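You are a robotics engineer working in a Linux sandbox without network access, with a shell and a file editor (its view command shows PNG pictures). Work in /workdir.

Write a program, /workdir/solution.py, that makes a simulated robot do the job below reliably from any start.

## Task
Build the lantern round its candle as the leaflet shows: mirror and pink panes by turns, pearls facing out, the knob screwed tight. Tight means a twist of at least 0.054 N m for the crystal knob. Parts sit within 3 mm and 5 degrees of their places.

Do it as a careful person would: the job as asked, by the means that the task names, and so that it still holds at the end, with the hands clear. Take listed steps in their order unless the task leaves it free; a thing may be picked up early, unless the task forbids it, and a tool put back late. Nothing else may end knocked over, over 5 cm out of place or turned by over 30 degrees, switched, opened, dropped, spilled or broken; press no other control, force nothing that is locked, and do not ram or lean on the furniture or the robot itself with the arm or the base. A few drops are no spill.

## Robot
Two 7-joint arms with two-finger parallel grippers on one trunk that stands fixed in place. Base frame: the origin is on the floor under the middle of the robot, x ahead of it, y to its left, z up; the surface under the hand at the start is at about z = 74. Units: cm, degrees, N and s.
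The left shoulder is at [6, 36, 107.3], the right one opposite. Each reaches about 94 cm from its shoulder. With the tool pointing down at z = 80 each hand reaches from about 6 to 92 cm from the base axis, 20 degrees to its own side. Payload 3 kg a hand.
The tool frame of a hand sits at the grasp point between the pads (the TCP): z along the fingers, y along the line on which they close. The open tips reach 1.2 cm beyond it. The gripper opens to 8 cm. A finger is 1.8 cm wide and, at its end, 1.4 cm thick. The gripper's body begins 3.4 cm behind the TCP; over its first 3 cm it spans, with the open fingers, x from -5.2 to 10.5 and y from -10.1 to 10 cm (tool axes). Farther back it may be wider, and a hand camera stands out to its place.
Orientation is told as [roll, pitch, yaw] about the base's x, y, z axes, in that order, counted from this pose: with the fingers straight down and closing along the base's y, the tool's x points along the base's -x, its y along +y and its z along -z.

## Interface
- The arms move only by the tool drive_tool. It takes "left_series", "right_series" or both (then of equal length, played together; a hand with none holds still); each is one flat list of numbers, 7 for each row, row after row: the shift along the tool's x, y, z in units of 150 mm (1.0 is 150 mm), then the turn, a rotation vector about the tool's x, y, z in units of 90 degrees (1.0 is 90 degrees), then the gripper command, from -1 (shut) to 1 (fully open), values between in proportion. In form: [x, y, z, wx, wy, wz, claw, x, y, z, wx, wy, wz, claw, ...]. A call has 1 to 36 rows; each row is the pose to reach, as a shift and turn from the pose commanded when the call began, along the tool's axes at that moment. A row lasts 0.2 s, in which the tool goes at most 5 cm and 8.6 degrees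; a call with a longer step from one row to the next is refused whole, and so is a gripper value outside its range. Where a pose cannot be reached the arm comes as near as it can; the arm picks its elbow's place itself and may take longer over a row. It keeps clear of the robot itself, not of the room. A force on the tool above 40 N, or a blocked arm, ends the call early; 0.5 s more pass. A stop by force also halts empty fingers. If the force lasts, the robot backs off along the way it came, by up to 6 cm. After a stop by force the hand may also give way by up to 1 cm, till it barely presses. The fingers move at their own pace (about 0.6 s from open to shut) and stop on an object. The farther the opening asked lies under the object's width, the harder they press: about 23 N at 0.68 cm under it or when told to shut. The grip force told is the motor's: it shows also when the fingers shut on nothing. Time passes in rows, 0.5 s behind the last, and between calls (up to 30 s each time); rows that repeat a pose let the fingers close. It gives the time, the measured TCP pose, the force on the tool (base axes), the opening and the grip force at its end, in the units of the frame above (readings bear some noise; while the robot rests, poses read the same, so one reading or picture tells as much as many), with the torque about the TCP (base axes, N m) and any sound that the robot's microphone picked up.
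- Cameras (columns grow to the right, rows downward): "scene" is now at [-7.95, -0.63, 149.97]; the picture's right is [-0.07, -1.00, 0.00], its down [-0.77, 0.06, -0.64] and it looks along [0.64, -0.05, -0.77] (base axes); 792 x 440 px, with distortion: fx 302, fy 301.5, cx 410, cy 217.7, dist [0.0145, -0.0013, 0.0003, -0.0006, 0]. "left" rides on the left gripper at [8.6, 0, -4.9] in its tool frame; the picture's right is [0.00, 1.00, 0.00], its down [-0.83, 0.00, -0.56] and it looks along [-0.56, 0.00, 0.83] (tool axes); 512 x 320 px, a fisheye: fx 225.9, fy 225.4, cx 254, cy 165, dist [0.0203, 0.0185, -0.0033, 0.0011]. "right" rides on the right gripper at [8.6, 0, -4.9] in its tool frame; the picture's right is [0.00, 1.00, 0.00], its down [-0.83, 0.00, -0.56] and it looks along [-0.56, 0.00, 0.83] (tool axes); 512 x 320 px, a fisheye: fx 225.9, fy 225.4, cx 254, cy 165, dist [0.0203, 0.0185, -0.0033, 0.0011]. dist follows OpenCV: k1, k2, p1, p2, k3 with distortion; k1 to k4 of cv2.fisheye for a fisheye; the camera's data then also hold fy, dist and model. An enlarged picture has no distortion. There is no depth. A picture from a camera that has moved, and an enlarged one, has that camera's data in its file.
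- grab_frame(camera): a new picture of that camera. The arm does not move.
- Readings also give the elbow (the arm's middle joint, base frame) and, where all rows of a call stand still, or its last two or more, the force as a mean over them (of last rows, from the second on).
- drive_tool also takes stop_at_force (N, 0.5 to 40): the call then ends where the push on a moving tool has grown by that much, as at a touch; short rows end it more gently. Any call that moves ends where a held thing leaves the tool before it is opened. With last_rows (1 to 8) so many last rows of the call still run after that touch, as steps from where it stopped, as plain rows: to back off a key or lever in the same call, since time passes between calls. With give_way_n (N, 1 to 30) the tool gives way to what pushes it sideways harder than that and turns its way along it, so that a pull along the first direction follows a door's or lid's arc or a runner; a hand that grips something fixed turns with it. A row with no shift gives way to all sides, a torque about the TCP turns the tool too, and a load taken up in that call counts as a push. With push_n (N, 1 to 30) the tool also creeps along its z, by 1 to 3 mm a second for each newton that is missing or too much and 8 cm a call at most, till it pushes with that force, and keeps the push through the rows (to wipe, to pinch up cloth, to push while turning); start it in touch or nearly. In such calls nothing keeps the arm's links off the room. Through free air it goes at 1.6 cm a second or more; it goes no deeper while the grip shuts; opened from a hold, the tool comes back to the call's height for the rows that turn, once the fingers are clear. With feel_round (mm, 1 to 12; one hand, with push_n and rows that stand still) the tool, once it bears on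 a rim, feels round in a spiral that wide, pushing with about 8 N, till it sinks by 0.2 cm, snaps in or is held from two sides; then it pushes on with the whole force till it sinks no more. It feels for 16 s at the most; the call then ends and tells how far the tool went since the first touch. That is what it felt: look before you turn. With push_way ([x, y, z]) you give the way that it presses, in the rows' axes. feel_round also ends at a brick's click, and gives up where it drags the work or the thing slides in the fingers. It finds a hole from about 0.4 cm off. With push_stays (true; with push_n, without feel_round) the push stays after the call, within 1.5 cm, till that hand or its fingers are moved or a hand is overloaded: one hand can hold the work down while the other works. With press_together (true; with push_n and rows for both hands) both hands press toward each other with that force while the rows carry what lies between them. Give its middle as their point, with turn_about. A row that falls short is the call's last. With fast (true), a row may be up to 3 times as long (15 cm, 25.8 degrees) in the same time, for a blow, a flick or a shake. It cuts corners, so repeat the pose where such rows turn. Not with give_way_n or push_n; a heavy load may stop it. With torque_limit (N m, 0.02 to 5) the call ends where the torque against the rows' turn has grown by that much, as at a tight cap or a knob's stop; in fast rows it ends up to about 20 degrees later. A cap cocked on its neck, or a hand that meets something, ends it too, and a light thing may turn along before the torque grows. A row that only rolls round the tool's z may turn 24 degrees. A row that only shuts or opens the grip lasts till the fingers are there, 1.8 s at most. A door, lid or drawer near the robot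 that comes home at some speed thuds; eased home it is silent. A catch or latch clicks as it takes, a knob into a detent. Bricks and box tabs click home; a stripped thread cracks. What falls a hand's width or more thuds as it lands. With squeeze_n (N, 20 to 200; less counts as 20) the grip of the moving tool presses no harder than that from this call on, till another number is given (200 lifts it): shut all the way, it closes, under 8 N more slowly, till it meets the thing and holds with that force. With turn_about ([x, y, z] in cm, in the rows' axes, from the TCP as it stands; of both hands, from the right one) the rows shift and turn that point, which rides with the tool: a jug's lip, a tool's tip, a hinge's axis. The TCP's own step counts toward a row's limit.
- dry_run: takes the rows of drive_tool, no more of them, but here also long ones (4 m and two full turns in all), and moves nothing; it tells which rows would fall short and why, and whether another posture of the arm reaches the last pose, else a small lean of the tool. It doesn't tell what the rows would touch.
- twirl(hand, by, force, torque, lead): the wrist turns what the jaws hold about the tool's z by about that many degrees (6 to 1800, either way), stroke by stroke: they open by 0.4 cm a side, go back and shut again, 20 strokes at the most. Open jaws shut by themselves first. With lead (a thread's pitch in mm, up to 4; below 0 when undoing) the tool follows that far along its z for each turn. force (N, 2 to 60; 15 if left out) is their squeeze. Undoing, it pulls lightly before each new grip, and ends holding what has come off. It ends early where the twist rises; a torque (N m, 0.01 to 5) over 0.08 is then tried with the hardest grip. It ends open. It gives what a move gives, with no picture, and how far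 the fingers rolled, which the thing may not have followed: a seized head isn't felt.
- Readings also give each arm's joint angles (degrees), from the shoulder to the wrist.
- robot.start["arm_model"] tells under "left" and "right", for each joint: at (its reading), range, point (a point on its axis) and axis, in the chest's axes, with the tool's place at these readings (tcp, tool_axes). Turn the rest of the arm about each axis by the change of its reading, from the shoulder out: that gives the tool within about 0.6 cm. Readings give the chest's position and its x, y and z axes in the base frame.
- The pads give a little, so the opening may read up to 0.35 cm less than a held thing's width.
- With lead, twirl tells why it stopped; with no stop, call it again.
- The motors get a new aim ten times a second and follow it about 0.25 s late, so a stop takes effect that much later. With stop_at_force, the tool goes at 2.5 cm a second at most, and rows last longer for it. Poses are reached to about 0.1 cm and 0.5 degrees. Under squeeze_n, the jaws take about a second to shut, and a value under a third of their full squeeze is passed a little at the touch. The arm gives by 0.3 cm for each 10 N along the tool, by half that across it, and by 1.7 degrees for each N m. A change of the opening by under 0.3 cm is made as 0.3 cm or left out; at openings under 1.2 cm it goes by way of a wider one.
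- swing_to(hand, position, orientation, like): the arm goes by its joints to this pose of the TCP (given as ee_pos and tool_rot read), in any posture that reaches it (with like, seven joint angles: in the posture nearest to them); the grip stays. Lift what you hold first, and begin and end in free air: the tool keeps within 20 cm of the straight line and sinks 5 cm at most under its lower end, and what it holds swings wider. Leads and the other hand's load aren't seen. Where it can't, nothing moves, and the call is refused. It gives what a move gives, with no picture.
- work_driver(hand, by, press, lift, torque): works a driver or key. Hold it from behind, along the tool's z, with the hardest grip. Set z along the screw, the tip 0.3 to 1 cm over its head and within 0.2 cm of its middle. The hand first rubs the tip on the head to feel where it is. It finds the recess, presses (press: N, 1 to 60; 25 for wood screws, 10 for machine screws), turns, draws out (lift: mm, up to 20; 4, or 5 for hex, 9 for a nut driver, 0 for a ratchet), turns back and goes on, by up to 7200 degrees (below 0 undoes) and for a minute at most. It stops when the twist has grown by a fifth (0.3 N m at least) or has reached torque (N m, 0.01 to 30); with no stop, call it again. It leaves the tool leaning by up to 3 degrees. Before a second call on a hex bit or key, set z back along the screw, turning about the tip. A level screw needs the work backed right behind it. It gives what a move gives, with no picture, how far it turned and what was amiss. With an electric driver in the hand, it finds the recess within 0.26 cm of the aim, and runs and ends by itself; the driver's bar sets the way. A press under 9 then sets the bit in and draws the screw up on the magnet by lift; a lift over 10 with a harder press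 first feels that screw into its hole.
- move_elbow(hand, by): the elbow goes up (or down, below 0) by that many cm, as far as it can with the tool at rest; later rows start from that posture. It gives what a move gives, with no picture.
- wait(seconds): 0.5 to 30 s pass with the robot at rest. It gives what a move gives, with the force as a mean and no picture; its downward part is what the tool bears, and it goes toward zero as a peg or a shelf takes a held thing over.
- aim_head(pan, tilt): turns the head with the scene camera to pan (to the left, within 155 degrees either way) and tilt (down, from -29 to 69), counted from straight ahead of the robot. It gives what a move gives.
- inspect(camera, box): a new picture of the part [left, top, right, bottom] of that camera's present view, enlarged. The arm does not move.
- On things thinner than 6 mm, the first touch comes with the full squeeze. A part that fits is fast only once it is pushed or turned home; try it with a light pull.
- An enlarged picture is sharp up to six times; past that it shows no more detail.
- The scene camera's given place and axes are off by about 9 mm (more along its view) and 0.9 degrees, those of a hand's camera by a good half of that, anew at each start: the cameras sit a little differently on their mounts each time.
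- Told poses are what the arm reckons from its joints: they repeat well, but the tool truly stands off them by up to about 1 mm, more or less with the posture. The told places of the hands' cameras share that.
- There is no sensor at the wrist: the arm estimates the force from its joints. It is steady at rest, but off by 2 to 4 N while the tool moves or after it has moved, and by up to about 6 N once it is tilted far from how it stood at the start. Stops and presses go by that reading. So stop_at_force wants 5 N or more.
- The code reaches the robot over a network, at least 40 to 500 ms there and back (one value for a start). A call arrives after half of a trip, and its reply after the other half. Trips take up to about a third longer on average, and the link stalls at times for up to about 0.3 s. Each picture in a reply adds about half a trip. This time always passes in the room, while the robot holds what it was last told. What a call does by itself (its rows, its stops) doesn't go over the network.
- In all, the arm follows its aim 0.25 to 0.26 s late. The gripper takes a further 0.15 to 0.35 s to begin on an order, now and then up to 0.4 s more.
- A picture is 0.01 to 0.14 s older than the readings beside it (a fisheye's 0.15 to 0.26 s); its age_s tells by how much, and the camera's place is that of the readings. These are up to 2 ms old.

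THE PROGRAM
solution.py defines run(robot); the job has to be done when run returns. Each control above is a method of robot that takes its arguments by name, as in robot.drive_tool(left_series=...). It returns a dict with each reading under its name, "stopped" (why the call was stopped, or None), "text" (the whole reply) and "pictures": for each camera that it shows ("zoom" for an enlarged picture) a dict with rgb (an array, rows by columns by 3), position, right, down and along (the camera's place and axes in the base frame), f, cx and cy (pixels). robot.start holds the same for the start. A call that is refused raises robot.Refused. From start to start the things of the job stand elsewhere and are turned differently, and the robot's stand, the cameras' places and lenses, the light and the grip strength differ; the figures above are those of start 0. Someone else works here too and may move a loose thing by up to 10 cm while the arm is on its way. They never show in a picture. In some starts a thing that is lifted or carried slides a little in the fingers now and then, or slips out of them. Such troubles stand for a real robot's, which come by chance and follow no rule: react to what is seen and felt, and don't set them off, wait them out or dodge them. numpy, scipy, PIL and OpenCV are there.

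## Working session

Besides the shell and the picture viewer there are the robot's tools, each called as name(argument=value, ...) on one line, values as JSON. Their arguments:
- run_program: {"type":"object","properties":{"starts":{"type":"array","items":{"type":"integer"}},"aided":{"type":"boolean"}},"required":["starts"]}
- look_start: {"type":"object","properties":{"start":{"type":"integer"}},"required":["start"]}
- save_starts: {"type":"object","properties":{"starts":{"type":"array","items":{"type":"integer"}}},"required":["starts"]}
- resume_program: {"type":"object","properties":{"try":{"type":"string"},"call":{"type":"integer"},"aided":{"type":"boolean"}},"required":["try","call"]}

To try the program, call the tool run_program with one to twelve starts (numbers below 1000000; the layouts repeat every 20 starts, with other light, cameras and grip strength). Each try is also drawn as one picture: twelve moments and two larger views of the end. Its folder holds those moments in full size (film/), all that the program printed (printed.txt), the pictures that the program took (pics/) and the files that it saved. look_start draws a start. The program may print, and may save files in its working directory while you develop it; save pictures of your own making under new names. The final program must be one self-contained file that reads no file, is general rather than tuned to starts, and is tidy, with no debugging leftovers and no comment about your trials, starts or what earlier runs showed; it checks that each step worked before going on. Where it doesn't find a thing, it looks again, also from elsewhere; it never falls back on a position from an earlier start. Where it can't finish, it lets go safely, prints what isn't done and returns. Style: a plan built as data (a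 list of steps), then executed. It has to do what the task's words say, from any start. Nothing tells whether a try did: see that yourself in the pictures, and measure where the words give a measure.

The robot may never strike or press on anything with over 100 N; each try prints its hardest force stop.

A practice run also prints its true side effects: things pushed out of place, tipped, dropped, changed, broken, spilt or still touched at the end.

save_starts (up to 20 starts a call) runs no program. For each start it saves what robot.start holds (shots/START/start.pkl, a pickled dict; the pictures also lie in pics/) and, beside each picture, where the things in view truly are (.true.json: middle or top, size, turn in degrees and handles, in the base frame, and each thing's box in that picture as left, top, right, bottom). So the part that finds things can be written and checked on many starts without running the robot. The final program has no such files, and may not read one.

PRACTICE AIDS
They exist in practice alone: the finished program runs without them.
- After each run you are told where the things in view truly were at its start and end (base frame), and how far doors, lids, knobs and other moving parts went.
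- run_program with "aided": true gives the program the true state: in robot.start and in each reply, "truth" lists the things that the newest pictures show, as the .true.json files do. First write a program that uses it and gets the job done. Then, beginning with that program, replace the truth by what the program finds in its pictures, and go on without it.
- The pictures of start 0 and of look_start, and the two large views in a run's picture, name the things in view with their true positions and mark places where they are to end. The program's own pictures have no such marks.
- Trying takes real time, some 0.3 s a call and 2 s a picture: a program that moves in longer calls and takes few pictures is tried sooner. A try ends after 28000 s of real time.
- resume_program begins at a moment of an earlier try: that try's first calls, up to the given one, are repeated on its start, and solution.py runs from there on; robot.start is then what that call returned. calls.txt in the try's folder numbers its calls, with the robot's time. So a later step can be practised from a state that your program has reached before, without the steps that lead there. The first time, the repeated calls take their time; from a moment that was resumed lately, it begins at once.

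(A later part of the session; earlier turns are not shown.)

```bash
cd /workdir && sed -n 860,1290p solution.py
```

```text
        """How far a pose turns the wrist from the middle of its range."""
        return abs(wrap(self.sign * heading(self.elbow(tool)) - WRIST_MIDDLE))

    def stretch(self, tool):
        """How far a pose lies beyond the arm's reach; below 0 within it."""
        x, y, z = carry(np.linalg.inv(tool), self.shoulder)
        return np.hypot(np.hypot(x, y) - WRIST_OFFSET, z + HAND_LENGTH) - ARM_REACH

    def has_missed(self, tool):
        """Whether the arm has failed to reach this pose, or its like at another height."""
        return any(span(place_of(pose), place_of(tool)) < 3 and np.linalg.norm(six_of(between(pose, tool))[3:]) < 35
                   for pose in self.missed)

    def path(self, goal, pace):
        """Poses from the present aim to a goal, the wrist turning the way that its range allows."""
        (yaw0, lean0), (yaw1, lean1) = yaw_and_lean(self.aim), yaw_and_lean(goal)
        start, end = place_of(self.aim), place_of(goal)
        easy = self.easy_yaw(start)
        now = easy + self.sign * (self.reading("joint angles")[6] - WRIST_MIDDLE)
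        yaw0 = now + wrap(yaw0 - now)
        if abs(wrap(yaw1 - yaw0)) < 10 and span(start, end) < 5:
            yaw1 = yaw0 + wrap(yaw1 - yaw0)
        else:
            yaw1 = self.easy_yaw(end) + wrap(yaw1 - self.easy_yaw(end))
        angle = abs(yaw1 - yaw0) + np.linalg.norm(lean1 - lean0)
        count = int(np.ceil(max(np.linalg.norm(end - start) / pace, angle / min(8, 4 * pace), 1)))
        return [shift(*start + share * (end - start)) @ turn(z=yaw0 + share * (yaw1 - yaw0))
                @ turn(*lean0 + share * (lean1 - lean0)) @ FINGERS_DOWN
                for share in np.arange(1, count + 1) / count]

    def series(self, poses):
        claw = 2 * self.gap / FULL_OPENING - 1
        rows = [(*six_of(between(self.aim, pose)) / (15, 15, 15, 90, 90, 90), claw) for pose in poses]
        return {f"{self.side}_series": [float(number) for row in rows for number in row]}

    def drive(self, poses, **options):
        """Play poses as rows; returns the reply of the last call made."""
        while poses:
            count = next((k for k, pose in enumerate(poses)
                          if k == 36 or np.linalg.norm(six_of(between(self.aim, pose))[3:]) > 165), len(poses))
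            reply = self.link.call("drive_tool", **self.series(poses[:count]), **options)
            self.aim, poses = poses[count - 1], poses[count:]
            miss = six_of(between(self.aim, self.tool))
            if reply["stopped"] or np.linalg.norm(miss[:3]) > 0.5 or np.linalg.norm(miss[3:]) > 1.5:
                self.aim = self.tool
            if reply["stopped"]:
                break
        return reply

    def move(self, goal, pace=4.0, rest=0, leeway=1.0):
        """Go straight to a goal through free air."""
        poses = self.path(goal, pace)
        reply = self.drive(poses + poses[-1:] * rest)
        self.aim = self.aim @ nudge(0.3 * six_of(between(self.aim, self.tool)))
        miss = six_of(between(goal, self.tool))
        if reply["stopped"] or np.linalg.norm(miss[:3]) > leeway or np.linalg.norm(miss[3:]) > 3 * leeway:
            why = reply["stopped"] or "it is out of reach"
            self.missed += [] if reply["stopped"] else [goal]
            raise Trouble(f"the {self.side} hand did not get to {place_of(goal).round()}: {why}")

    def feel(self, goal, enough, pace=0.5):
        """Go toward a goal till the tool is near enough or bears on something; returns how far short it is."""
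        short = np.inf
        for _ in range(5):
            self.drive(self.path(goal, pace), stop_at_force=TOUCH)
            before, short = short, np.linalg.norm(place_of(goal) - place_of(self.tool))
            if short < enough or before - short < 0.1:
                break
        return short

    def travel(self, goal, height, rest=0, leeway=1.0):
        """Rise to a safe height, cross over there and come down on the goal."""
        if self.aim[2, 3] < height - 0.5:
            self.move(lifted(self.aim, height), leeway=5)
        if goal[2, 3] < height - 0.5:
            self.move(lifted(goal, height), leeway=max(leeway, 2))
        self.move(goal, rest=rest, leeway=leeway)

    def unwind(self):
        """Swing the arm, which is near its home, back to its first posture there."""
        with suppress(Trouble):
            self.link.call("swing_to", hand=self.side, position=place_of(self.home).tolist(), orientation=[0, 0, 0],
                           like=self.posture)
        self.aim = self.tool

    def fingers(self, gap):
        """Set the opening; 0 grips as hard as the hand can."""
        self.gap = min(gap, FULL_OPENING)
        self.drive([self.aim] * 3)

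    def viewpoint(self, target, distance, yaw, pitch=0.0, angle=26.0):
        """The tool pose whose camera sees a target at an angle from the fingers' direction.

        Where that would stretch or cramp the arm, the pose leans about the target toward the shoulder or away.
        """
        sight = np.array([-np.sin(np.radians(angle)), 0, np.cos(np.radians(angle))])
        pose = tool_at(np.zeros(3), yaw, pitch) @ shift(*-place_of(self.mount) - distance * sight)
        axis = unit(np.cross(Z, self.shoulder - target))
        poses = [shift(*target) @ turn(*lean * axis) @ pose for lean in sorted(range(-24, 25, 3), key=abs)]
        return min(poses, key=lambda pose: max(0, self.stretch(pose) + 2, -42 - self.stretch(pose)))

    def look(self, points, screens):
        """An enlarged picture of some points, taken once the arm has come to rest."""
        for _ in range(5):
            before = self.tool
            self.link.call("wait", seconds=0.5)
            if np.abs(six_of(between(before, self.tool)) / np.repeat((0.025, 0.15), 3)).max() < 1:
                break
        box = self.camera.box(self.tool @ self.mount, points)
        picture = self.link.call("inspect", camera=self.side, box=box)["pictures"]["zoom"]
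        return View(picture, self.camera, screens)


# ------------------------------------------------------------------ the job

CRUISE = 24.0           # height over the table at which the fingers cross it
SIGHT = 35.0            # from a hand's camera to what it looks for
AROUND = 13.0           # how far round a place one look searches
KNOB_SEAT = shift(z=BOSS_TOP + KNOB_FOOT)       # on the roof, screwed down
THREAD, THREAD_PITCH = 0.6, 0.1                 # how far the knob screws down, in all and in one turn
TIGHT = 0.054           # N m
# Wrist turns (from the middle of its range, toward straight ahead) and pitches for measuring a camera.
CAMERA_POSES = [(90, -20), (45, 0), (0, -20), (0, 18), (-80, 10)]
# The share of its edges that has to show before a thing counts as found, and as still where it was.
ENOUGH = {"frame": 0.55, "stand": 0.62, "mat": 0.55, "candle": 0.62, "roof": 0.58, "knob": 0.7, "mirror pane": 0.55,
          "pink pane": 0.5, "fallen candle": 0.62, "fallen mirror pane": 0.65, "fallen pink pane": 0.65}
STILL_THERE = 0.52


@dataclass(frozen=True)
class Grasp:
    """A way of gripping a part."""
    tools: list         # tool poses in the part's own frame
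    widths: tuple       # between which the opening lies while the part is held
    gap: float          # the opening with which the fingers come in round it
    period: int = 360   # the part looks the same after a turn by this much
    short: float = 0.5  # the fingers may stop so far short of their place


@dataclass(frozen=True)
class Fitting:
    """How one kind of part is held and put in."""
    grasp: Grasp
    sway: tuple         # how far it may hang off its grip, along and about its own axes
    slide: float        # how far it can slide down and still be held
    hover: float        # height over its seat at which it is measured
    seated: float       # it is safe to let go when it stops no higher than this over its seat
    play: tuple         # how far it can be off its seat once it is in

    def hangings(self, part):
        """The ways in which a part may hang that was gripped at this pose."""
        doubt = np.add(self.sway, (0, 0, self.slide / 2, 0, 0, 0))
        slid = replace(part, pose=part.pose @ shift(z=-self.slide / 2), doubt=doubt)
        if self is not PANE:
            return [slid]
        firm = replace(part, doubt=(*self.sway[:4], 0.5, 0))        # a pane shows too little to go by the search alone
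        return [replace(guess, pose=guess.pose @ turn(z=yaw)) for yaw in (0, 180) for guess in (firm, slid)]


def from_above(height, yaws=(0,), pitches=(0,), rest=np.eye(4)):
    """Grips over the middle of a part that rests in a given way."""
    return [between(rest, tool_at((0, 0, height), yaw, pitch)) for yaw, pitch in product(yaws, pitches)]


def from_aside(heights, pitches, depth):
    """Grips across a part that leave its top end free, the fingertips so far past its middle."""
    def tips(pitch):
        return 1.2 * np.cos(np.radians(pitch)) + 0.9 * abs(np.sin(np.radians(pitch)))

    return [turn(x=90) @ tool_at((0, height, tips(pitch) - depth), 90, pitch)
            for height, pitch in product(heights, pitches)]


CANDLE_GRASP = Grasp(from_above(2.475), (4.1, 4.75), gap=6.5, period=15)
PANE_GRASP = Grasp(from_above(3.65, (0, 180), (0, 14, -14)), (0.1, 0.6), gap=2.5)
ROOF_GRASP = Grasp(from_above(3.55), (2.45, 3.1), gap=5.0, period=60)
KNOB_GRASP = Grasp(from_above(0.1, pitches=(0, -28)), (2.35, 3.0), gap=4.6, period=15)
FALLEN_CANDLE_GRASP = Grasp(from_aside((-1.6, -2.5), (0, -15, -28), 1.3), (4.1, 4.75), gap=6.5)
FALLEN_PANE_GRASP = Grasp(from_aside((1,), (0, -15, -30), 1.0) + from_aside((-1.6, -4.2), range(0, -61, -15), 1.0),
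                          (4.2, 4.9), gap=6.5, short=1.1)
PRESS_GRASP = Grasp(from_above(1.2 + PANE_THICKNESS / 2, range(0, 360, 15), (0, -18), turn(x=-90)), (0, 0), gap=0)
STOOD = shift(z=KNOB_FOOT + 0.05) @ turn(y=6)       # the knob is let go leaning, so that the palm stays off the mat


def high_grasps(lean):
    """Grips for moving a knob that is not upright: across its axis, or else any way round."""
    return [Grasp(from_above(0.75, (0, 180), (0, -28), turn(y=lean)), (2.35, 3.0), gap=4.6),
            Grasp(from_above(0.75, range(0, 360, 15), (0, -28), turn(y=lean)), (2.3, 4.1), gap=6.2)]


def slant_grasp(lean):
    """The grip from which the hand can lean over farthest to right such a knob."""
    tool = from_above(0, (180,), (-22,), turn(y=lean))[0] @ shift(z=-0.45)
    return Grasp([tool], (2.35, 3.0), gap=4.6, period=360 if lean < 180 else 15)


PANE = Fitting(PANE_GRASP, sway=(0.3, 0.1, 0.3, 1, 5, 0), slide=2.8, hover=13.5, seated=2.2,
               play=(0.1, 0.03, 0.8, 0, 0, 0))
FITTING = {
    "candle": Fitting(CANDLE_GRASP, sway=(0.3, 0.15, 0.3, 1, 3, 0), slide=2.2, hover=13.0, seated=0.25,
                      play=(0.3, 0.3, 0.8, 2, 2, 0)),
    "mirror pane": PANE, "pink pane": PANE,
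    "roof": Fitting(ROOF_GRASP, sway=(0.4, 0.15, 0.3, 2, 6, 2), slide=1.2, hover=9.0, seated=0.6,
                    play=(0.3, 0.3, 0.8, 2, 2, 0)),
    "knob": Fitting(KNOB_GRASP, sway=(0.3, 0.15, 0.3, 4, 4, 0), slide=0.8, hover=2.2, seated=0.2,
                    play=(0.3, 0.3, 0.8, 0, 0, 0)),
}


class Job:
    def __init__(self, robot):
        self.link = Link(robot)
        self.hands = [Hand(self.link, side) for side in ("left", "right")]
        self.level = TABLE
        self.things = {}        # name -> the part on the table, as a hand's camera last saw it
        self.leads = {}         # name -> the place to look first for a part that is not among them
        self.clearing = None    # the place that the candle has left free
        self.fitter = None      # the hand that has lowered a part which is not yet known to sit
        self.setbacks = 0       # how often the present step has failed

    # ---- keeping track

    @property
    def frame(self):
        return self.things["frame"]

    @property
    def midline(self):
        return self.frame.place[1] if "frame" in self.things else 0

    @property
    def cruise(self):
        return self.level + CRUISE

    @property
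    def variation(self):
        """A turn of the usual viewpoints, so that each new try looks from elsewhere."""
        return (0, 14, -14)[self.setbacks % 3]

    def other(self, hand):
        return self.hands[hand is self.hands[0]]

    def loaded(self):
        return next((hand for hand in self.hands if hand.load), None)

    def hand_for(self, place):
        """The hand on that side of the lantern."""
        return self.hands[int(place[1] < self.midline)]

    def others(self, *names):
        return [part for name, part in self.things.items() if name not in names]

    def forget(self, name):
        if name in self.things:
            self.leads[name] = self.things.pop(name).place

    def obstacles(self, part):
        """Points on all that a hand could meet when it goes for a part."""
        skins = [other.skin() for other in with_riders(self.others()) if apart(other.pose, part.pose)[0] > 1]
        return np.vstack(skins + [hand.skin() for hand in self.hands if hand.load])

    def effort(self, hand, tool, obstacles):
        """What speaks against a tool pose: the arm stretched, the wrist far turned, the hand leaning into line
        with the forearm or near something, a failure there before."""
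        strain, clear = hand.strain(tool), room(tool, HAND_BODY, obstacles)
        stretch = max(hand.stretch(tool), hand.stretch(lifted(tool, self.cruise)))
        allowed = WRIST_RANGE - 6 + min(10, -stretch / 2)       # a bent arm can help by swinging its elbow
        return (100 * max(0, stretch + 3) ** 2 + strain ** 2 / 100 + 30 * max(0, strain - allowed) ** 2
                + (180 - tilt_of(tool)) * max(0, 14 - span(hand.elbow(tool), 0)) ** 2 + 6 * max(0, 8 - clear) ** 2
                + 5000 * (clear < 0.2 or stretch > -0.3) + 2500 * hand.has_missed(tool))

    def has_room(self, tool, grasp, obstacles):
        """Whether a hand can get near enough to a grip, and its fingers shut there on nothing else."""
        raised, jaws = shift(z=grasp.short) @ tool, finger_boxes(grasp.widths[0])
        boxes = [*HAND_BODY, *finger_boxes(grasp.gap), *jaws]
        corners = [corner for box in boxes for corner in product(*np.reshape(box, (3, 2)))]
        tall = obstacles[obstacles[:, 2] > self.level + STAND_TOP + 1]
        return (carry(raised, corners)[:, 2].min() > self.level and room(raised, boxes, obstacles) > 0
                and room(tool, jaws, tall) > 0.3)

    # ---- looking

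    def park(self, hand):
        hand.gap = hand.gap if hand.load else FULL_OPENING
        hand.travel(hand.home, self.cruise, leeway=12)
        if hand.wound_up:
            hand.unwind()

    def make_room(self, hand, place, within=34):
        if span(place_of(self.other(hand).tool), place) < within:
            self.park(self.other(hand))

    def look(self, hand, points):
        return hand.look(points, [solid for each in self.hands for solid in each.solids()])

    def look_from(self, hand, points, turned, pitch=0.0, distance=SIGHT):
        """A picture of some points from above, with the wrist turned so far from the middle of its range."""
        target = points.mean(0)
        self.make_room(hand, target)
        if hand.wound_up:
            self.park(hand)
        yaw = hand.easy_yaw(target) + hand.sign * turned
        hand.gap = FULL_OPENING
        hand.travel(hand.viewpoint(target, distance, yaw, pitch), self.cruise - 1, rest=1, leeway=5)
        return self.look(hand, points)

    def sightings(self, kinds, known=()):
        """For each kind, the places where the head's camera sees its like, the best first."""
        self.clear()
        self.link.call("aim_head", pan=-3, tilt=50)
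        picture = self.link.call("grab_frame", camera="scene")["pictures"]["scene"]
        camera, found = Camera("scene", picture), {kind: [] for kind in kinds}
        for y in np.linspace(*WORK_Y, 7)[1::2]:
            tile = list(product(WORK_X, (y - 32, y + 32), (self.level, self.level + 12)))
            reply = self.link.call("inspect", camera="scene", box=camera.box(camera_pose(picture), tile))
            view = View(reply["pictures"]["zoom"], camera).blot_out(known)
            for kind in kinds:
                found[kind] += scan([view], kind, np.array([np.mean(WORK_X), y, self.level]), (30, 21))
        return {kind: [place_of(pose) for pose in likeliest(found[kind])] for kind in kinds}

    def places_to_look(self, name):
        """Where a thing was last seen, then where the head sees its like, then all over the table."""
        yield self.things[name].place if name in self.things else self.leads[name]
        for places in zip(*self.sightings(forms_of(name), self.others(name)).values()):
            yield from places
        yield from product((42, 64), self.midline + np.arange(-33, 34, 22))

    def examine(self, name, place, hand=None):
        """Look for a thing round a place; returns whether closer pictures bear it out."""
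        def views_of(points):
            turns = [70] if hand.camera.doubt else [70, -20]
            return [self.look_from(hand, points, turned + self.variation).blot_out(known) for turned in turns]

        hand = hand or (self.other(self.loaded()) if self.loaded() else self.hand_for(place))
        known, shape = self.others(name), SHAPES[name]
        aside = np.clip(place[1] - self.midline, -36, 36)       # farther out the arm could meet the room
        middle = np.array([np.clip(place[0], 38, 74), self.midline + aside, self.level])
        wide = views_of(middle + drum(shape.radius + AROUND, -2, shape.high - shape.low + 2))
        for kind in forms_of(name):
            for pose in likeliest(scan(wide, kind, middle, AROUND), 2):
                views = views_of(Part(kind, pose).hull(2))
                part = identify(views, kind, (*pose[:2, 3], self.level), solids_of(known))
                if part.share >= ENOUGH[kind] + max(0, 120 - part.count) / 200:     # few edges have to fit better
                    self.things[name] = part
                    return True
        return False

    def find(self, name, hand=None):
        if any(self.examine(name, place, hand) for place in self.places_to_look(name)):
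            return self.things[name]
        raise Trouble(f"the {name} is nowhere to be seen")

    def number_sides(self, yaw, riders=()):
        """Turn the frame's own axes by whole sides, till x points as near to a heading as can be."""
        sides = round(wrap(yaw - heading(self.frame.pose[:, 0])) / 60)
        self.things["frame"] = replace(self.frame, pose=self.frame.pose @ turn(z=60 * sides), riders=riders)

    def watch(self, hand, seat):
        """Put a hand beside the lantern, where its camera sees the face of a part on that seat."""
        face = (self.frame.pose @ seat)[:3, 1] * (span(place_of(seat), 0) > 1)
        yaw = max(-hand.sign * np.arange(45, 106, 15),
                  key=lambda yaw: abs(face @ toward(yaw)) - 0.005 * abs(abs(yaw) - 75))
        pose = hand.viewpoint(self.frame.place + 12 * Z, 41, yaw + self.variation, -26, 34)
        if apart(pose, hand.tool)[0] > 1.5:
            hand.gap = FULL_OPENING
            hand.travel(pose, self.cruise, rest=1, leeway=5)

    def measure(self, hand, base, guesses):
        """Fit a part, from some guesses at it, and what it goes on to pictures from both hands."""
        under = base.hull(1) if base.kind == "frame" else carry(base.pose, drum(6, 0, 5))
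        lower = np.minimum(np.vstack([guess.hull(0.5) for guess in guesses]), (np.inf, np.inf, hand.tool[2, 3] - 1))
        both, before = np.r_[under, guesses[0].hull(1)], hand.tool
        views = [self.look(hand, under), self.look(hand, lower), self.look(self.other(hand), both)]
        if hand.load:
            guesses = [guess.carried(hand.tool @ np.linalg.inv(before)) for guess in guesses]
        elif guesses[0].kind == "roof":     # once it is on, it hides most of the frame
            return base, home_in(views[:-1], guesses[0])
        if base.kind == "roof":
            return fit_pair(views, base.loosened(0.8, (0.1, 2, 10)), guesses)
        self.things["frame"], part = fit_pair(views, base.loosened(0.8), guesses)
        return self.frame, part

    # ---- taking and putting

    def choose(self, parts, grasps, goals=()):
        """The easiest hand, part, grasp and grip for taking one of some parts to one of some poses.

        Of the grasps, the first that has room is used. The part comes back turned, by its symmetry, to suit the grip.
        """
        for grasp in grasps:
            options = []
            for thing, hand in product(parts, (hand for hand in self.hands if not hand.load)):
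                near = self.obstacles(thing)
                side = 400 * (hand is not self.hand_for(thing.place)) - 5 * span(thing.place, self.other(hand).shoulder)
                for grip in grasp.tools:
                    putting = min((self.effort(hand, goal @ grip, near) for goal in goals), default=0)
                    for yaw in range(0, 360, grasp.period):
                        part = replace(thing, pose=thing.pose @ turn(z=yaw))
                        tool = part.pose @ grip
                        if hand.stretch(tool) < 0 and self.has_room(tool, grasp, near):
                            cost = self.effort(hand, tool, near) + 15 * (180 - tilt_of(tool)) + putting + side
                            options.append((cost, hand, part, grasp, grip))
            if options:
                return min(options, key=lambda option: option[0])[1:]
        raise Blocked(f"no hand can get at the {parts[0].kind}")

    def take(self, parts, grasps, goals=(), guide=None):
        """Grip one of some like parts and lift it; returns the hand.

        The guide is the thing on the table by which the last correction is made: the part or its stand.
        """
        hand, part, grasp, grip = self.choose(parts, grasps, goals)
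        guide = guide or part
        tool = between(guide.pose, part.pose @ grip)
        self.make_room(hand, part.place)
        hand.travel(lifted(part.pose @ grip, self.cruise), self.cruise, leeway=2)
        hand.gap = grasp.gap
        self.forget(guide.name)
        for _ in range(3):
            hand.move(shift(z=4.5) @ guide.pose @ tool, rest=1)
            if guide.shape.thin:
                break
            slack = (0, guide.shape.slack[1] / 4, guide.shape.slack[2])
            seen = home_in([self.look(hand, guide.hull(2))], guide.loosened(1.5, slack), solids_of(self.others()))
            if seen.share < STILL_THERE:
                raise Trouble(f"the {guide.kind} is no longer where it was")
            moved, guide = apart(guide.pose @ tool, seen.pose @ tool)[0], seen
            if moved < 0.4:
                break
        hand.move(shift(z=3.5) @ guide.pose @ tool, pace=1)
        self.seize(hand, Part(part.kind, guide.pose @ tool @ np.linalg.inv(grip)), grasp, grip)
```

```bash
cd /workdir && sed -n 1290,1707p solution.py
```

```text
        self.seize(hand, Part(part.kind, guide.pose @ tool @ np.linalg.inv(grip)), grasp, grip)
        firm = hand.opening
        hand.move(shift(z=3) @ hand.aim, pace=1.5)
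        self.check_grip(hand)
        if guide.riders and hand.opening < firm - 0.015:    # the pads sink in further where little is between them
            hand.feel(hand.source, 0.3)
            self.release(hand)
            raise Trouble(f"the {part.kind} slid in the fingers and is back in its slot")
        if guide.riders:
            left = [rider for rider in guide.riders if span(place_of(rider.pose), place_of(tool)) > 3]
            self.things[guide.name] = replace(guide, riders=tuple(left))
        return hand

    def seize(self, hand, part, grasp, grip):
        """Feel the fingers in round a part and shut them."""
        if hand.feel(part.pose @ grip, grasp.short - 0.2, pace=0.3) > grasp.short:
            raise Trouble(f"the fingers met something at the {part.kind}")
        hand.fingers(0)
        hand.load, hand.grasp, hand.source = Part(part.kind, between(hand.tool, part.pose)), grasp, hand.tool
        self.check_grip(hand)

    def check_grip(self, hand):
        if not hand.grasp.widths[0] < hand.opening < hand.grasp.widths[1]:
            name, hand.load = hand.load.name, None
            self.leads[name] = place_of(hand.tool)
            if span(self.leads[name], self.frame.place) < GROOVE + 1:       # it may have fallen onto its seat
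                self.fitter = hand
            raise Trouble(f"the {name} is not held as it should be")

    def hand_over(self, giver):
        """Pass a part that was picked up lying to the other hand, which takes it by its top end; returns that hand."""
        taker, grasps = self.other(giver), [FITTING[giver.load.name].grasp]
        self.park(taker)
        self.park(giver)
        between_hands = tilt_of(giver.load.pose @ FINGERS_DOWN)
        giver.move(tool_at((46, 0, self.level + 36), -90 * giver.sign, 10 - between_hands / 2), pace=2)
        self.check_grip(giver)
        held = Part(giver.load.name, giver.tool @ giver.load.pose, (0.5, 1, 1, 10, 10, 10))
        _, part, grasp, grip = self.choose([held], grasps)
        taker.gap = grasp.gap
        taker.move(part.pose @ grip @ shift(z=-16))
        taker.move(part.pose @ grip @ shift(z=-8), rest=1)
        views = [self.look(hand, held.hull(2.5)) for hand in self.hands]
        guesses = [giver.tool @ turn(y=swing) @ giver.load.pose @ turn(z=yaw)
                   for swing, yaw in product(range(-30, 31, 5), (0, 180))]
        seen = home_in(views, replace(held, pose=search(views, held.shape, guesses, grid((1, 1, 1), 0.2), 0.2)[0][1]))
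        if seen.share < ENOUGH[seen.kind]:
            raise Trouble(f"the {seen.kind} does not hang in the fingers as it should")
        _, part, grasp, grip = self.choose([seen], grasps)
        taker.move(part.pose @ grip @ shift(z=-4), pace=1)
        self.seize(taker, part, grasp, grip)
        taker.source = shift(*self.clearing - part.shape.low * Z) @ grasp.tools[0]
        self.release(giver)
        giver.move(giver.aim @ shift(z=-10))
        self.park(giver)
        self.check_grip(taker)
        return taker

    @staticmethod
    def release(hand):
        """Open a little and draw the fingers off."""
        hand.fingers(hand.opening + 1.3)
        hand.load = None
        hand.move(hand.aim @ shift(z=-3.5), pace=1.5)

    def put_down(self, hand, tool):
        """Set the load down on the table with the tool at about this pose."""
        way = np.linspace(place_of(hand.tool), place_of(tool), 20)
        free = all(span(way, thing.place).min() > thing.shape.radius + 14 for thing in self.others())
        hand.travel(shift(z=3) @ tool, tool[2, 3] + 5 if free and hand.load.kind == "knob" else self.cruise, leeway=4)
        hand.feel(shift(z=-0.3) @ tool, 0.5, pace=0.3)
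        self.leads[hand.load.name], self.fitter = place_of(tool), None
        self.release(hand)

    def base_for(self, kind):
        return next(part for part in self.frame.cargo() if part.kind == "roof") if kind == "knob" else self.frame

    def measure_load(self, hand, base):
        load = hand.load
        base, held = self.measure(hand, base, FITTING[load.kind].hangings(load.carried(hand.tool)))
        if base.share < STILL_THERE:
            raise Trouble(f"the {base.kind} is no longer where it was")
        if held.share < ENOUGH[held.kind]:
            raise Trouble(f"the {held.kind} does not hang in the fingers as it should")
        if between(hand.tool @ load.pose, held.pose)[1, 1] < 0:
            hand.load = replace(load, pose=load.pose @ turn(z=180))
            raise Trouble(f"the {held.kind} has its pearls on the other face")
        return base, held

    def insert(self, hand, seats):
        """Measure the load over one of its seats, lower it there and let go."""
        kind, way, gripped = hand.load.kind, FITTING[hand.load.kind], np.linalg.inv(hand.load.pose)
        base = self.base_for(kind)
        deepest = min((self.frame.pose @ seat @ gripped for seat in seats), key=hand.strain)
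        seat = between(base.pose, deepest @ hand.load.pose)
        self.make_room(hand, base.place, within=21)
        hand.travel(shift(z=way.hover) @ deepest, self.cruise, rest=1)
        self.check_grip(hand)
        self.watch(self.other(hand), seats[0])
        for _ in range(4):
            self.check_grip(hand)
            base, held = self.measure_load(hand, base)
            goal = base.pose @ seat @ between(held.pose, hand.tool)
            over = lifted(goal, hand.tool[2, 3])
            off, lean = apart(over, hand.tool)
            hand.move(over, pace=1, rest=1)
            if off < 0.35 and np.radians(lean) * held.shape.size < 0.24:
                break
        else:
            raise Trouble(f"the {kind} does not keep still over its place")
        self.fitter = hand
        beyond = max(0, goal[2, 3] - deepest[2, 3]) + 0.4
        high = hand.feel(shift(z=-beyond) @ goal, beyond + 0.2, pace=0.3 if kind == "knob" else 0.5) - beyond
        self.check_grip(hand)
        if high > way.seated:
            raise Trouble(f"the {kind} stuck {high:.1f} cm over its place")
        self.release(hand)

    def sits(self, kind, seat):
        """Whether the cameras show a part on its seat."""
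        hand, pose = self.fitter, self.frame.pose @ seat
        hand.move(lifted(hand.aim, max(pose[2, 3] + SHAPES[kind].high + 7, self.cruise - 2)), rest=1)
        self.watch(self.other(hand), seat)
        base = self.base_for(kind)
        seen, part = self.measure(hand, base, [Part(kind, pose, FITTING[kind].play)])
        off, lean = apart(between(seen.pose, part.pose), between(base.pose, pose))
        return part.share >= ENOUGH[kind] - 0.1 and off < 0.3 and lean < 5

    def build_in(self, kind, seats, fetch):
        """Fetch a part, put it on one of its seats (in the frame's own frame) and see that it sits."""
        last = self.frame
        if last.share < STILL_THERE:
            self.find("frame")
            self.number_sides(heading(last.pose[:, 0]), last.riders)
        if self.loaded() and self.setbacks % 2 == 0 and FITTING[kind] is not PANE:     # a new grip may be better
            self.put_down(self.loaded(), self.loaded().source)
        if self.loaded() or not (self.fitter and self.sits(kind, seats[0])):
            self.fitter = None
            hand = self.loaded() or fetch([self.frame.pose @ seat for seat in seats])
            self.insert(hand if hand.load.kind == kind else self.hand_over(hand), seats)
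            if not self.sits(kind, seats[0]):
                raise Trouble(f"the {kind} does not show in its place")
        self.things["frame"] = replace(self.frame, riders=(*self.frame.riders, Part(kind, seats[0])))
        self.fitter = None

    # ---- the steps

    def survey(self):
        for kind, places in self.sightings(("frame", "stand", "candle", "roof")).items():
            self.leads[kind] = places[0]

    def calibrate(self, side):
        hand = next(hand for hand in self.hands if hand.side == side)
        frame, views, frames = self.find("frame", hand), [], []
        for turned, pitch in CAMERA_POSES:
            view = self.look_from(hand, frame.hull(3), turned + self.variation, pitch, distance=29)
            seen = home_in([view], frame.loosened(0.5, (0.5, 2, 3)))
            if seen.share >= ENOUGH["frame"]:
                views, frames = views + [view], frames + [seen]
        if len(views) < 4:
            raise Trouble("too few pictures show the frame")
        level_doubt = 0.3 if self.other(hand).camera.doubt else 0.02
        error, pose, discord = measure_camera(views, frames, self.level, level_doubt)
        if discord > 4:
            raise Trouble("the pictures of the frame disagree")
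        hand.camera.error, hand.camera.doubt, self.level = error, 0, pose[2, 3]
        self.things["frame"] = replace(frame, pose=pose)
        self.number_sides(heading(frame.place - self.hand_for(self.leads["stand"]).shoulder) - 30)

    def fit_candle(self):
        def fetch(goals):
            candle = self.find("candle")
            if self.clearing is None:
                self.clearing = self.leads["knob"] = self.leads["mat"] = candle.place - CANDLE_HEIGHT / 2 * Z
            if candle.kind == "candle":
                return self.take([candle], [CANDLE_GRASP], goals)
            self.find("roof")       # the hand has to go low, and must keep clear of it
            return self.take([candle], [FALLEN_CANDLE_GRASP])

        seats = [shift(z=FLOOR + CANDLE_HEIGHT / 2) @ turn(z=yaw) for yaw in range(0, 360, 60)]
        self.build_in("candle", seats, fetch)

    def read_stand(self):
        """Find the stand and tell for each slot what pane is in it, and which way its pearls face."""
        stand = self.find("stand")
        self.forget("stand")
        hand = self.hand_for(stand.place)
        along = wrap(heading(stand.pose[:, 0]) - hand.easy_yaw(stand.place), 180) * hand.sign
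        turns = np.clip(along + np.array([75, 0, -75]) + self.variation, -145, 145)
        views = [self.look_from(hand, stand.hull(2), turned, -8, distance=34) for turned in turns]
        stand = home_in(views, stand.loosened(0.4))
        if stand.share < STILL_THERE:
            raise Trouble("the stand is no longer where it was")
        panes = [read_slot(views, stand, slot) for slot in STAND_SLOTS]
        self.things["stand"] = replace(stand, riders=tuple(pane for pane in panes if pane))

    def way_out(self, hand, stray):
        """The tool pose and the shift with which a lying pane is best slid away from what is beside it."""
        def freedom(way):
            path = [shift(*share * way) @ stray.pose for share in (0.2, 0.5, 1)]
            near_edge = max(0, WORK_X[0] + 14 - path[-1][0, 3])
            return sum(min(3, room(pose, [over], near)) for pose in path) - near_edge - 0.05 * path[-1][0, 3]

        near, over = self.obstacles(stray), (-PANE_WIDTH / 2, PANE_WIDTH / 2, -3, 0, -PANE_HEIGHT / 2, PANE_HEIGHT / 2)
        for way in sorted((5 * toward(angle) for angle in range(0, 360, 10)), key=freedom)[:-9:-1]:
            swept = np.vstack([near - share * way for share in np.linspace(0, 1, 4)])
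            tools = [tool for tool in stray.pose @ PRESS_GRASP.tools if self.has_room(tool, PRESS_GRASP, swept)]
            if tools and tilt_of(stray.pose) > 60:
                return min(tools, key=lambda tool: self.effort(hand, tool, swept)), shift(*way)
        raise Blocked(f"no hand can get at the {stray.kind}")

    def draw_out(self, stray):
        hand = self.hand_for(stray.place)
        tool, slide = self.way_out(hand, stray)
        self.make_room(hand, stray.place)
        hand.gap = 0
        hand.travel(shift(z=2.5) @ tool, self.cruise)
        if hand.feel(shift(z=-0.8) @ tool, 0.2, pace=0.3) < 1.6:
            hand.drive(hand.path(slide @ hand.aim, 0.4), push_n=6)
        hand.aim = hand.tool
        hand.move(shift(z=3) @ hand.aim, pace=1.5)

    def take_stray(self, name):
        for _ in range(4):
            stray = self.find(name)     # on its pearls it lies askew, but the jaws have to stay level
            stray = replace(stray, pose=stray.pose @ turn(z=heading(stray.pose[2]) + 90))
            try:
                return self.take([stray, replace(stray, pose=stray.pose @ turn(y=180))], [FALLEN_PANE_GRASP])
            except Blocked:
                self.draw_out(stray)
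        raise Blocked(f"the fallen {name} does not come free")

    def fetch_pane(self, name, goals):
        """Take a pane that has been dropped, if there is room for that, or else one from the stand."""
        def standing():
            return [pane for pane in self.things["stand"].cargo() if pane.kind == name]

        def dropped():
            return name in self.leads and len(standing()) < wanted

        wanted = 3 - sum(rider.kind == name for rider in self.frame.riders)
        if "stand" not in self.things:
            self.read_stand()
        elif len(standing()) != wanted and not (dropped() and self.examine(name, next(self.places_to_look(name)))):
            self.read_stand()
        try:
            if dropped():
                return self.take_stray(name)
        except Blocked:
            if not standing():
                raise
        if not standing():
            raise Trouble(f"no {name} is left in the stand")
        return self.take(standing(), [PANE_GRASP], goals, guide=self.things["stand"])

    def fit_pane(self, name, side):
        seat = turn(z=30 + 60 * side) @ shift(GROOVE, 0, FLOOR + PANE_HEIGHT / 2) @ turn(z=90)
        self.build_in(name, [seat], lambda goals: self.fetch_pane(name, goals))

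    def fit_roof(self):
        seats = [shift(z=ROOF_LEVEL) @ turn(z=yaw) for yaw in range(0, 360, 60)]
        self.build_in("roof", seats, lambda goals: self.take([self.find("roof")], [ROOF_GRASP], goals))

    def knob_spot(self):
        """The place and the way round on the mat at which a lying knob is most easily stood up.

        The hand comes to lean far over in that, which the wrist allows best inward and across the arm.
        """
        mat = self.find("mat")
        self.forget("mat")
        hand = self.hand_for(mat.place)
        tools = np.array([KNOB_RESTS[KNOB_LEAN], STOOD]) @ slant_grasp(KNOB_LEAN).tools[0]
        near = np.vstack([part.skin() for part in with_riders(self.others("knob"))])
        far = sorted(carry(mat.pose, MAT_SPOTS), key=lambda place: span(place, hand.shoulder))[2:]
        spots = [shift(*place) @ turn(z=heading(hand.shoulder - place) - hand.sign * across)
                 for place in far for across in range(30, 91, 10)]
        return min(spots, key=lambda spot: sum(self.effort(hand, spot @ tool, near) for tool in tools))

    def upright_knob(self):
        """Find the knob; one that is not upright is laid ready on the mat and righted there, a stretch at a time."""
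        spot = None
        for _ in range(8):
            knob = self.find("knob")
            lean = min(KNOB_RESTS, key=lambda lean: abs(lean - tilt_of(knob.pose)))
            if lean == 0:
                return knob
            spot = self.knob_spot() if spot is None else spot
            rest, askew = KNOB_RESTS[lean], heading(between(spot, knob.pose)[:, 2]) * (lean < 180)
            if span(knob.place, place_of(spot)) < 2 and abs(askew) < 30:
                grasps, goal = [slant_grasp(lean)], spot @ (STOOD if lean == KNOB_LEAN else rest @ turn(y=-60))
            else:       # a long turn would wind the wrist up, so it is made in two halves
                grasps, goal = high_grasps(lean), spot @ turn(z=askew / 2 if abs(askew) > 120 else 0) @ rest
            hand = self.take([knob], grasps, [goal])
            self.put_down(hand, goal @ np.linalg.inv(hand.load.pose))
        raise Trouble("the knob does not stay upright")

    def fit_knob(self):
        hand = self.loaded()
        if hand and hand.grasp is not KNOB_GRASP:
            self.put_down(hand, hand.source)
        seats = [shift(z=ROOF_LEVEL + THREAD) @ KNOB_SEAT @ turn(z=yaw) for yaw in range(0, 360, 30)]
        self.build_in("knob", seats, lambda goals: self.take([self.upright_knob()], [KNOB_GRASP], goals))

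    def knob_height(self, hand):
        """Measure from above the knob on its stud; returns the roof and how far the knob is from its seat."""
        roof = self.base_for("knob")
        place = carry(roof.pose, place_of(KNOB_SEAT))
        hand.travel(tool_at(place + 4.5 * Z, hand.easy_yaw(place)), self.cruise - 1.5, rest=1)
        self.watch(self.other(hand), KNOB_SEAT)
        halfway = Part("knob", roof.pose @ KNOB_SEAT @ shift(z=THREAD / 2), (0.2, 0.2, 0.7, 0, 0, 0))
        roof, knob = self.measure(hand, roof, [halfway])
        if roof.share < STILL_THERE or knob.share < ENOUGH["knob"]:
            raise Trouble("the knob does not show on its stud")
        return roof, between(roof.pose @ KNOB_SEAT, knob.pose)[2, 3]

    def tighten(self):
        """Screw the knob down till it shows on its seat and a fresh grip meets more than the tight twist at once."""
        hand = min(self.hands, key=lambda hand: span(place_of(hand.tool), self.frame.place))
        hand.gap, stiff = KNOB_GRASP.gap, False
        for _ in range(8):
            roof, height = self.knob_height(hand)
            tool = placed(hand.aim, carry(roof.pose @ KNOB_SEAT, (0, 0, height + 0.1)))
            if hand.feel(tool, 0.3) > 0.5:
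                raise Trouble("the fingers met something over the knob")
            reply = self.link.call("twirl", hand=hand.side, by=1200, force=15, torque=1.3 * TIGHT,
                                   lead=10 * THREAD_PITCH)
            hand.aim, was_stiff, stiff = hand.tool, stiff, "torque" in (reply["stopped"] or "")
            hand.fingers(KNOB_GRASP.gap)
            if was_stiff and stiff and height < 0.2 and reply["fingers rolled"] < 15:
                return
        raise Trouble("the knob does not come tight")

    def clear(self):
        for hand in self.hands:
            self.park(hand)

    # ---- when a step fails

    def recover(self):
        """Get both hands up into free air; one without a sound grip opens first."""
        for hand in self.hands:
            hand.aim = hand.tool
            try:
                if hand.load:
                    self.check_grip(hand)
            except Trouble as trouble:
                print(f"  {trouble}")
            try:
                if not hand.load and hand.gap < FULL_OPENING:
                    self.release(hand)
                if hand.aim[2, 3] < self.cruise - 3:
                    hand.move(lifted(hand.aim, self.cruise), pace=2, leeway=5)
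                if hand.wound_up and hand is not self.fitter:
                    self.park(hand)
            except Trouble as trouble:
                print(f"  {trouble}")

    def give_up(self):
        """Put back what is held and take the hands away."""
        try:
            if self.loaded():
                self.put_down(self.loaded(), self.loaded().source)
            self.clear()
        except Trouble as trouble:
            print(f"  {trouble}")


@dataclass(frozen=True)
class Step:
    text: str
    action: object
    arguments: tuple = ()
    tries: int = 7


PLAN = [
    Step("look the table over", Job.survey),
    Step("measure how the right camera sits", Job.calibrate, ("right",), 3),
    Step("measure how the left camera sits", Job.calibrate, ("left",), 3),
    Step("stand the candle in the ring", Job.fit_candle),
    # Side 0 is the farthest from the arm by the stand. The far sides come first, while there is a choice of panes.
    *(Step(f"slide a mirror pane into side {side}", Job.fit_pane, ("mirror pane", side)) for side in (1, 5, 3)),
    *(Step(f"slide a pink pane into side {side}", Job.fit_pane, ("pink pane", side)) for side in (0, 2, 4)),
    Step("put the roof on", Job.fit_roof),
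    Step("set the knob on the stud", Job.fit_knob),
    Step("screw the knob tight", Job.tighten, (), 3),
    Step("take the hands away", Job.clear),
]


def perform(job, step):
    """Try a step till it has worked; returns whether it has."""
    for job.setbacks in range(step.tries):
        try:
            step.action(job, *step.arguments)
            return True
        except Trouble as trouble:
            print(f"  {step.text}: {trouble}")
            job.recover()
            if isinstance(trouble, Blocked):
                break
    return False


def run(robot):
    job, steps, postponed = Job(robot), list(PLAN), []
    while steps:
        step = steps.pop(0)
        alike = sum(other.action is step.action for other in steps)
        if perform(job, step):
            print(f"Done: {step.text}")
        elif alike and step not in postponed and not job.loaded():      # its like may clear the way for it
            postponed.append(step)
            steps.insert(alike, step)
        else:
            job.give_up()
            print("Not done: " + "; ".join(step.text for step in (step, *steps)))
            return
```

```bash
cd /workdir && for d in runs/033_start*; do echo "== $d"; cat $d/printed.txt | cut -c1-200 | head -12; done; ls runs/033_start184
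```

```text
== runs/033_start182
Done: look the table over
Done: measure how the right camera sits
Done: measure how the left camera sits
Done: stand the candle in the ring
Done: slide a mirror pane into side 1
Done: slide a mirror pane into side 5
Done: slide a mirror pane into side 3
Done: slide a pink pane into side 0
Done: slide a pink pane into side 2
Done: slide a pink pane into side 4
Done: put the roof on
Done: set the knob on the stud
== runs/033_start183
Done: look the table over
Done: measure how the right camera sits
Done: measure how the left camera sits
Done: stand the candle in the ring
Done: slide a mirror pane into side 1
Done: slide a mirror pane into side 5
Done: slide a mirror pane into side 3
Done: slide a pink pane into side 0
Done: slide a pink pane into side 2
Done: slide a pink pane into side 4
Done: put the roof on
Done: set the knob on the stud
== runs/033_start184
Done: look the table over
Done: measure how the right camera sits
Done: measure how the left camera sits
  stand the candle in the ring: the candle is no longer where it was
Done: stand the candle in the ring
Done: slide a mirror pane into side 1
Done: slide a mirror pane into side 5
Done: slide a mirror pane into side 3
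Done: slide a pink pane into side 0
Done: slide a pink pane into side 2
Done: slide a pink pane into side 4
  put the roof on: the right hand did not get to [ 58. -17.  98.]: stopped in row 4 (right hand): the held thing left the tool; the commanded pose is now the measured one
== runs/033_start185
Done: look the table over
Done: measure how the right camera sits
Done: measure how the left camera sits
Done: stand the candle in the ring
Done: slide a mirror pane into side 1
Done: slide a mirror pane into side 5
Done: slide a mirror pane into side 3
Done: slide a pink pane into side 0
Done: slide a pink pane into side 2
Done: slide a pink pane into side 4
Done: put the roof on
Done: set the knob on the stud
== runs/033_start186
Done: look the table over
Done: measure how the right camera sits
Done: measure how the left camera sits
Done: stand the candle in the ring
Done: slide a mirror pane into side 1
Done: slide a mirror pane into side 5
Done: slide a mirror pane into side 3
Done: slide a pink pane into side 0
Done: slide a pink pane into side 2
Done: slide a pink pane into side 4
Done: put the roof on
Done: set the knob on the stud
== runs/033_start187
Done: look the table over
Done: measure how the right camera sits
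Done: measure how the left camera sits
Done: stand the candle in the ring
Done: slide a mirror pane into side 1
Done: slide a mirror pane into side 5
Done: slide a mirror pane into side 3
Done: slide a pink pane into side 0
Done: slide a pink pane into side 2
Done: slide a pink pane into side 4
Done: put the roof on
  set the knob on the stud: the knob is no longer where it was
== runs/033_start188
Done: look the table over
Done: measure how the right camera sits
Done: measure how the left camera sits
Done: stand the candle in the ring
Done: slide a mirror pane into side 1
Done: slide a mirror pane into side 5
Done: slide a mirror pane into side 3
Done: slide a pink pane into side 0
Done: slide a pink pane into side 2
Done: slide a pink pane into side 4
Done: put the roof on
Done: set the knob on the stud
== runs/033_start189
Done: look the table over
Done: measure how the right camera sits
Done: measure how the left camera sits
Done: stand the candle in the ring
Done: slide a mirror pane into side 1
Done: slide a mirror pane into side 5
Done: slide a mirror pane into side 3
Done: slide a pink pane into side 0
Done: slide a pink pane into side 2
Done: slide a pink pane into side 4
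Done: put the roof on
Done: set the knob on the stud
== runs/033_start190
Done: look the table over
Done: measure how the right camera sits
Done: measure how the left camera sits
Done: stand the candle in the ring
Done: slide a mirror pane into side 1
Done: slide a mirror pane into side 5
Done: slide a mirror pane into side 3
Done: slide a pink pane into side 0
Done: slide a pink pane into side 2
Done: slide a pink pane into side 4
Done: put the roof on
Done: set the knob on the stud
== runs/033_start191
Done: look the table over
Done: measure how the right camera sits
Done: measure how the left camera sits
Done: stand the candle in the ring
Done: slide a mirror pane into side 1
Done: slide a mirror pane into side 5
Done: slide a mirror pane into side 3
Done: slide a pink pane into side 0
Done: slide a pink pane into side 2
Done: slide a pink pane into side 4
Done: put the roof on
Done: set the knob on the stud
== runs/033_start192
Done: look the table over
Done: measure how the right camera sits
Done: measure how the left camera sits
Done: stand the candle in the ring
Done: slide a mirror pane into side 1
Done: slide a mirror pane into side 5
Done: slide a mirror pane into side 3
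Done: slide a pink pane into side 0
Done: slide a pink pane into side 2
Done: slide a pink pane into side 4
Done: put the roof on
Done: set the knob on the stud
== runs/033_start193
Done: look the table over
Done: measure how the right camera sits
Done: measure how the left camera sits
Done: stand the candle in the ring
Done: slide a mirror pane into side 1
Done: slide a mirror pane into side 5
Done: slide a mirror pane into side 3
Done: slide a pink pane into side 0
Done: slide a pink pane into side 2
Done: slide a pink pane into side 4
Done: put the roof on
Done: set the knob on the stud
calls.txt
film
film.png
pics
printed.txt
solution.py
```

```bash
cd /workdir && ls -d runs/*_start* | wc -l; echo; grep -l -i "held thing left\|not held as\|slid in" runs/*/printed.txt | wc -l; echo; grep -i "held thing left\|not held as\|slid in" runs/*/printed.txt | cut -c1-170 | sed 's/runs\///; s/\/printed.txt//' | head -70; echo; cat runs/033_start184/printed.txt | cut -c1-220; sed -n 330,350p runs/033_start184/calls.txt | cut -c1-160
```

```text
178

2

029_start181:  slide a pink pane into side 4: the left hand did not get to [48. 14. 87.]: stopped in row 2 (left hand): the held thing left the tool; the
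029_start181:  the pink pane is not held as it should be
029_start181:  slide a pink pane into side 4: the pink pane slid in the fingers and is back in its slot
033_start184:  put the roof on: the right hand did not get to [ 58. -17.  98.]: stopped in row 4 (right hand): the held thing left the tool; the commande
033_start184:  the roof is not held as it should be

Done: look the table over
Done: measure how the right camera sits
Done: measure how the left camera sits
  stand the candle in the ring: the candle is no longer where it was
Done: stand the candle in the ring
Done: slide a mirror pane into side 1
Done: slide a mirror pane into side 5
Done: slide a mirror pane into side 3
Done: slide a pink pane into side 0
Done: slide a pink pane into side 2
Done: slide a pink pane into side 4
  put the roof on: the right hand did not get to [ 58. -17.  98.]: stopped in row 4 (right hand): the held thing left the tool; the commanded pose is now the measured one
  the roof is not held as it should be
  put the roof on: the roof is nowhere to be seen
  put the roof on: the roof is nowhere to be seen
  put the roof on: the roof is nowhere to be seen
  put the roof on: the roof is nowhere to be seen
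  put the roof on: the roof is nowhere to be seen
  put the roof on: the roof is nowhere to be seen
Not done: put the roof on; set the knob on the stud; screw the knob tight; take the hands away
330 598.8 s wait
331 599.2 s inspect
332 602.8 s drive_tool
333 604.2 s wait
334 604.5 s inspect
335 609.1 s drive_tool
336 611.0 s drive_tool
337 612.3 s wait
338 612.6 s inspect
339 614.3 s drive_tool
340 617.5 s drive_tool
341 619.4 s drive_tool
342 620.6 s drive_tool
343 622.5 s drive_tool
344 624.3 s drive_tool
345 625.8 s drive_tool
346 630.0 s drive_tool
347 631.4 s wait
348 631.7 s inspect
349 635.4 s drive_tool
350 636.7 s wait
```

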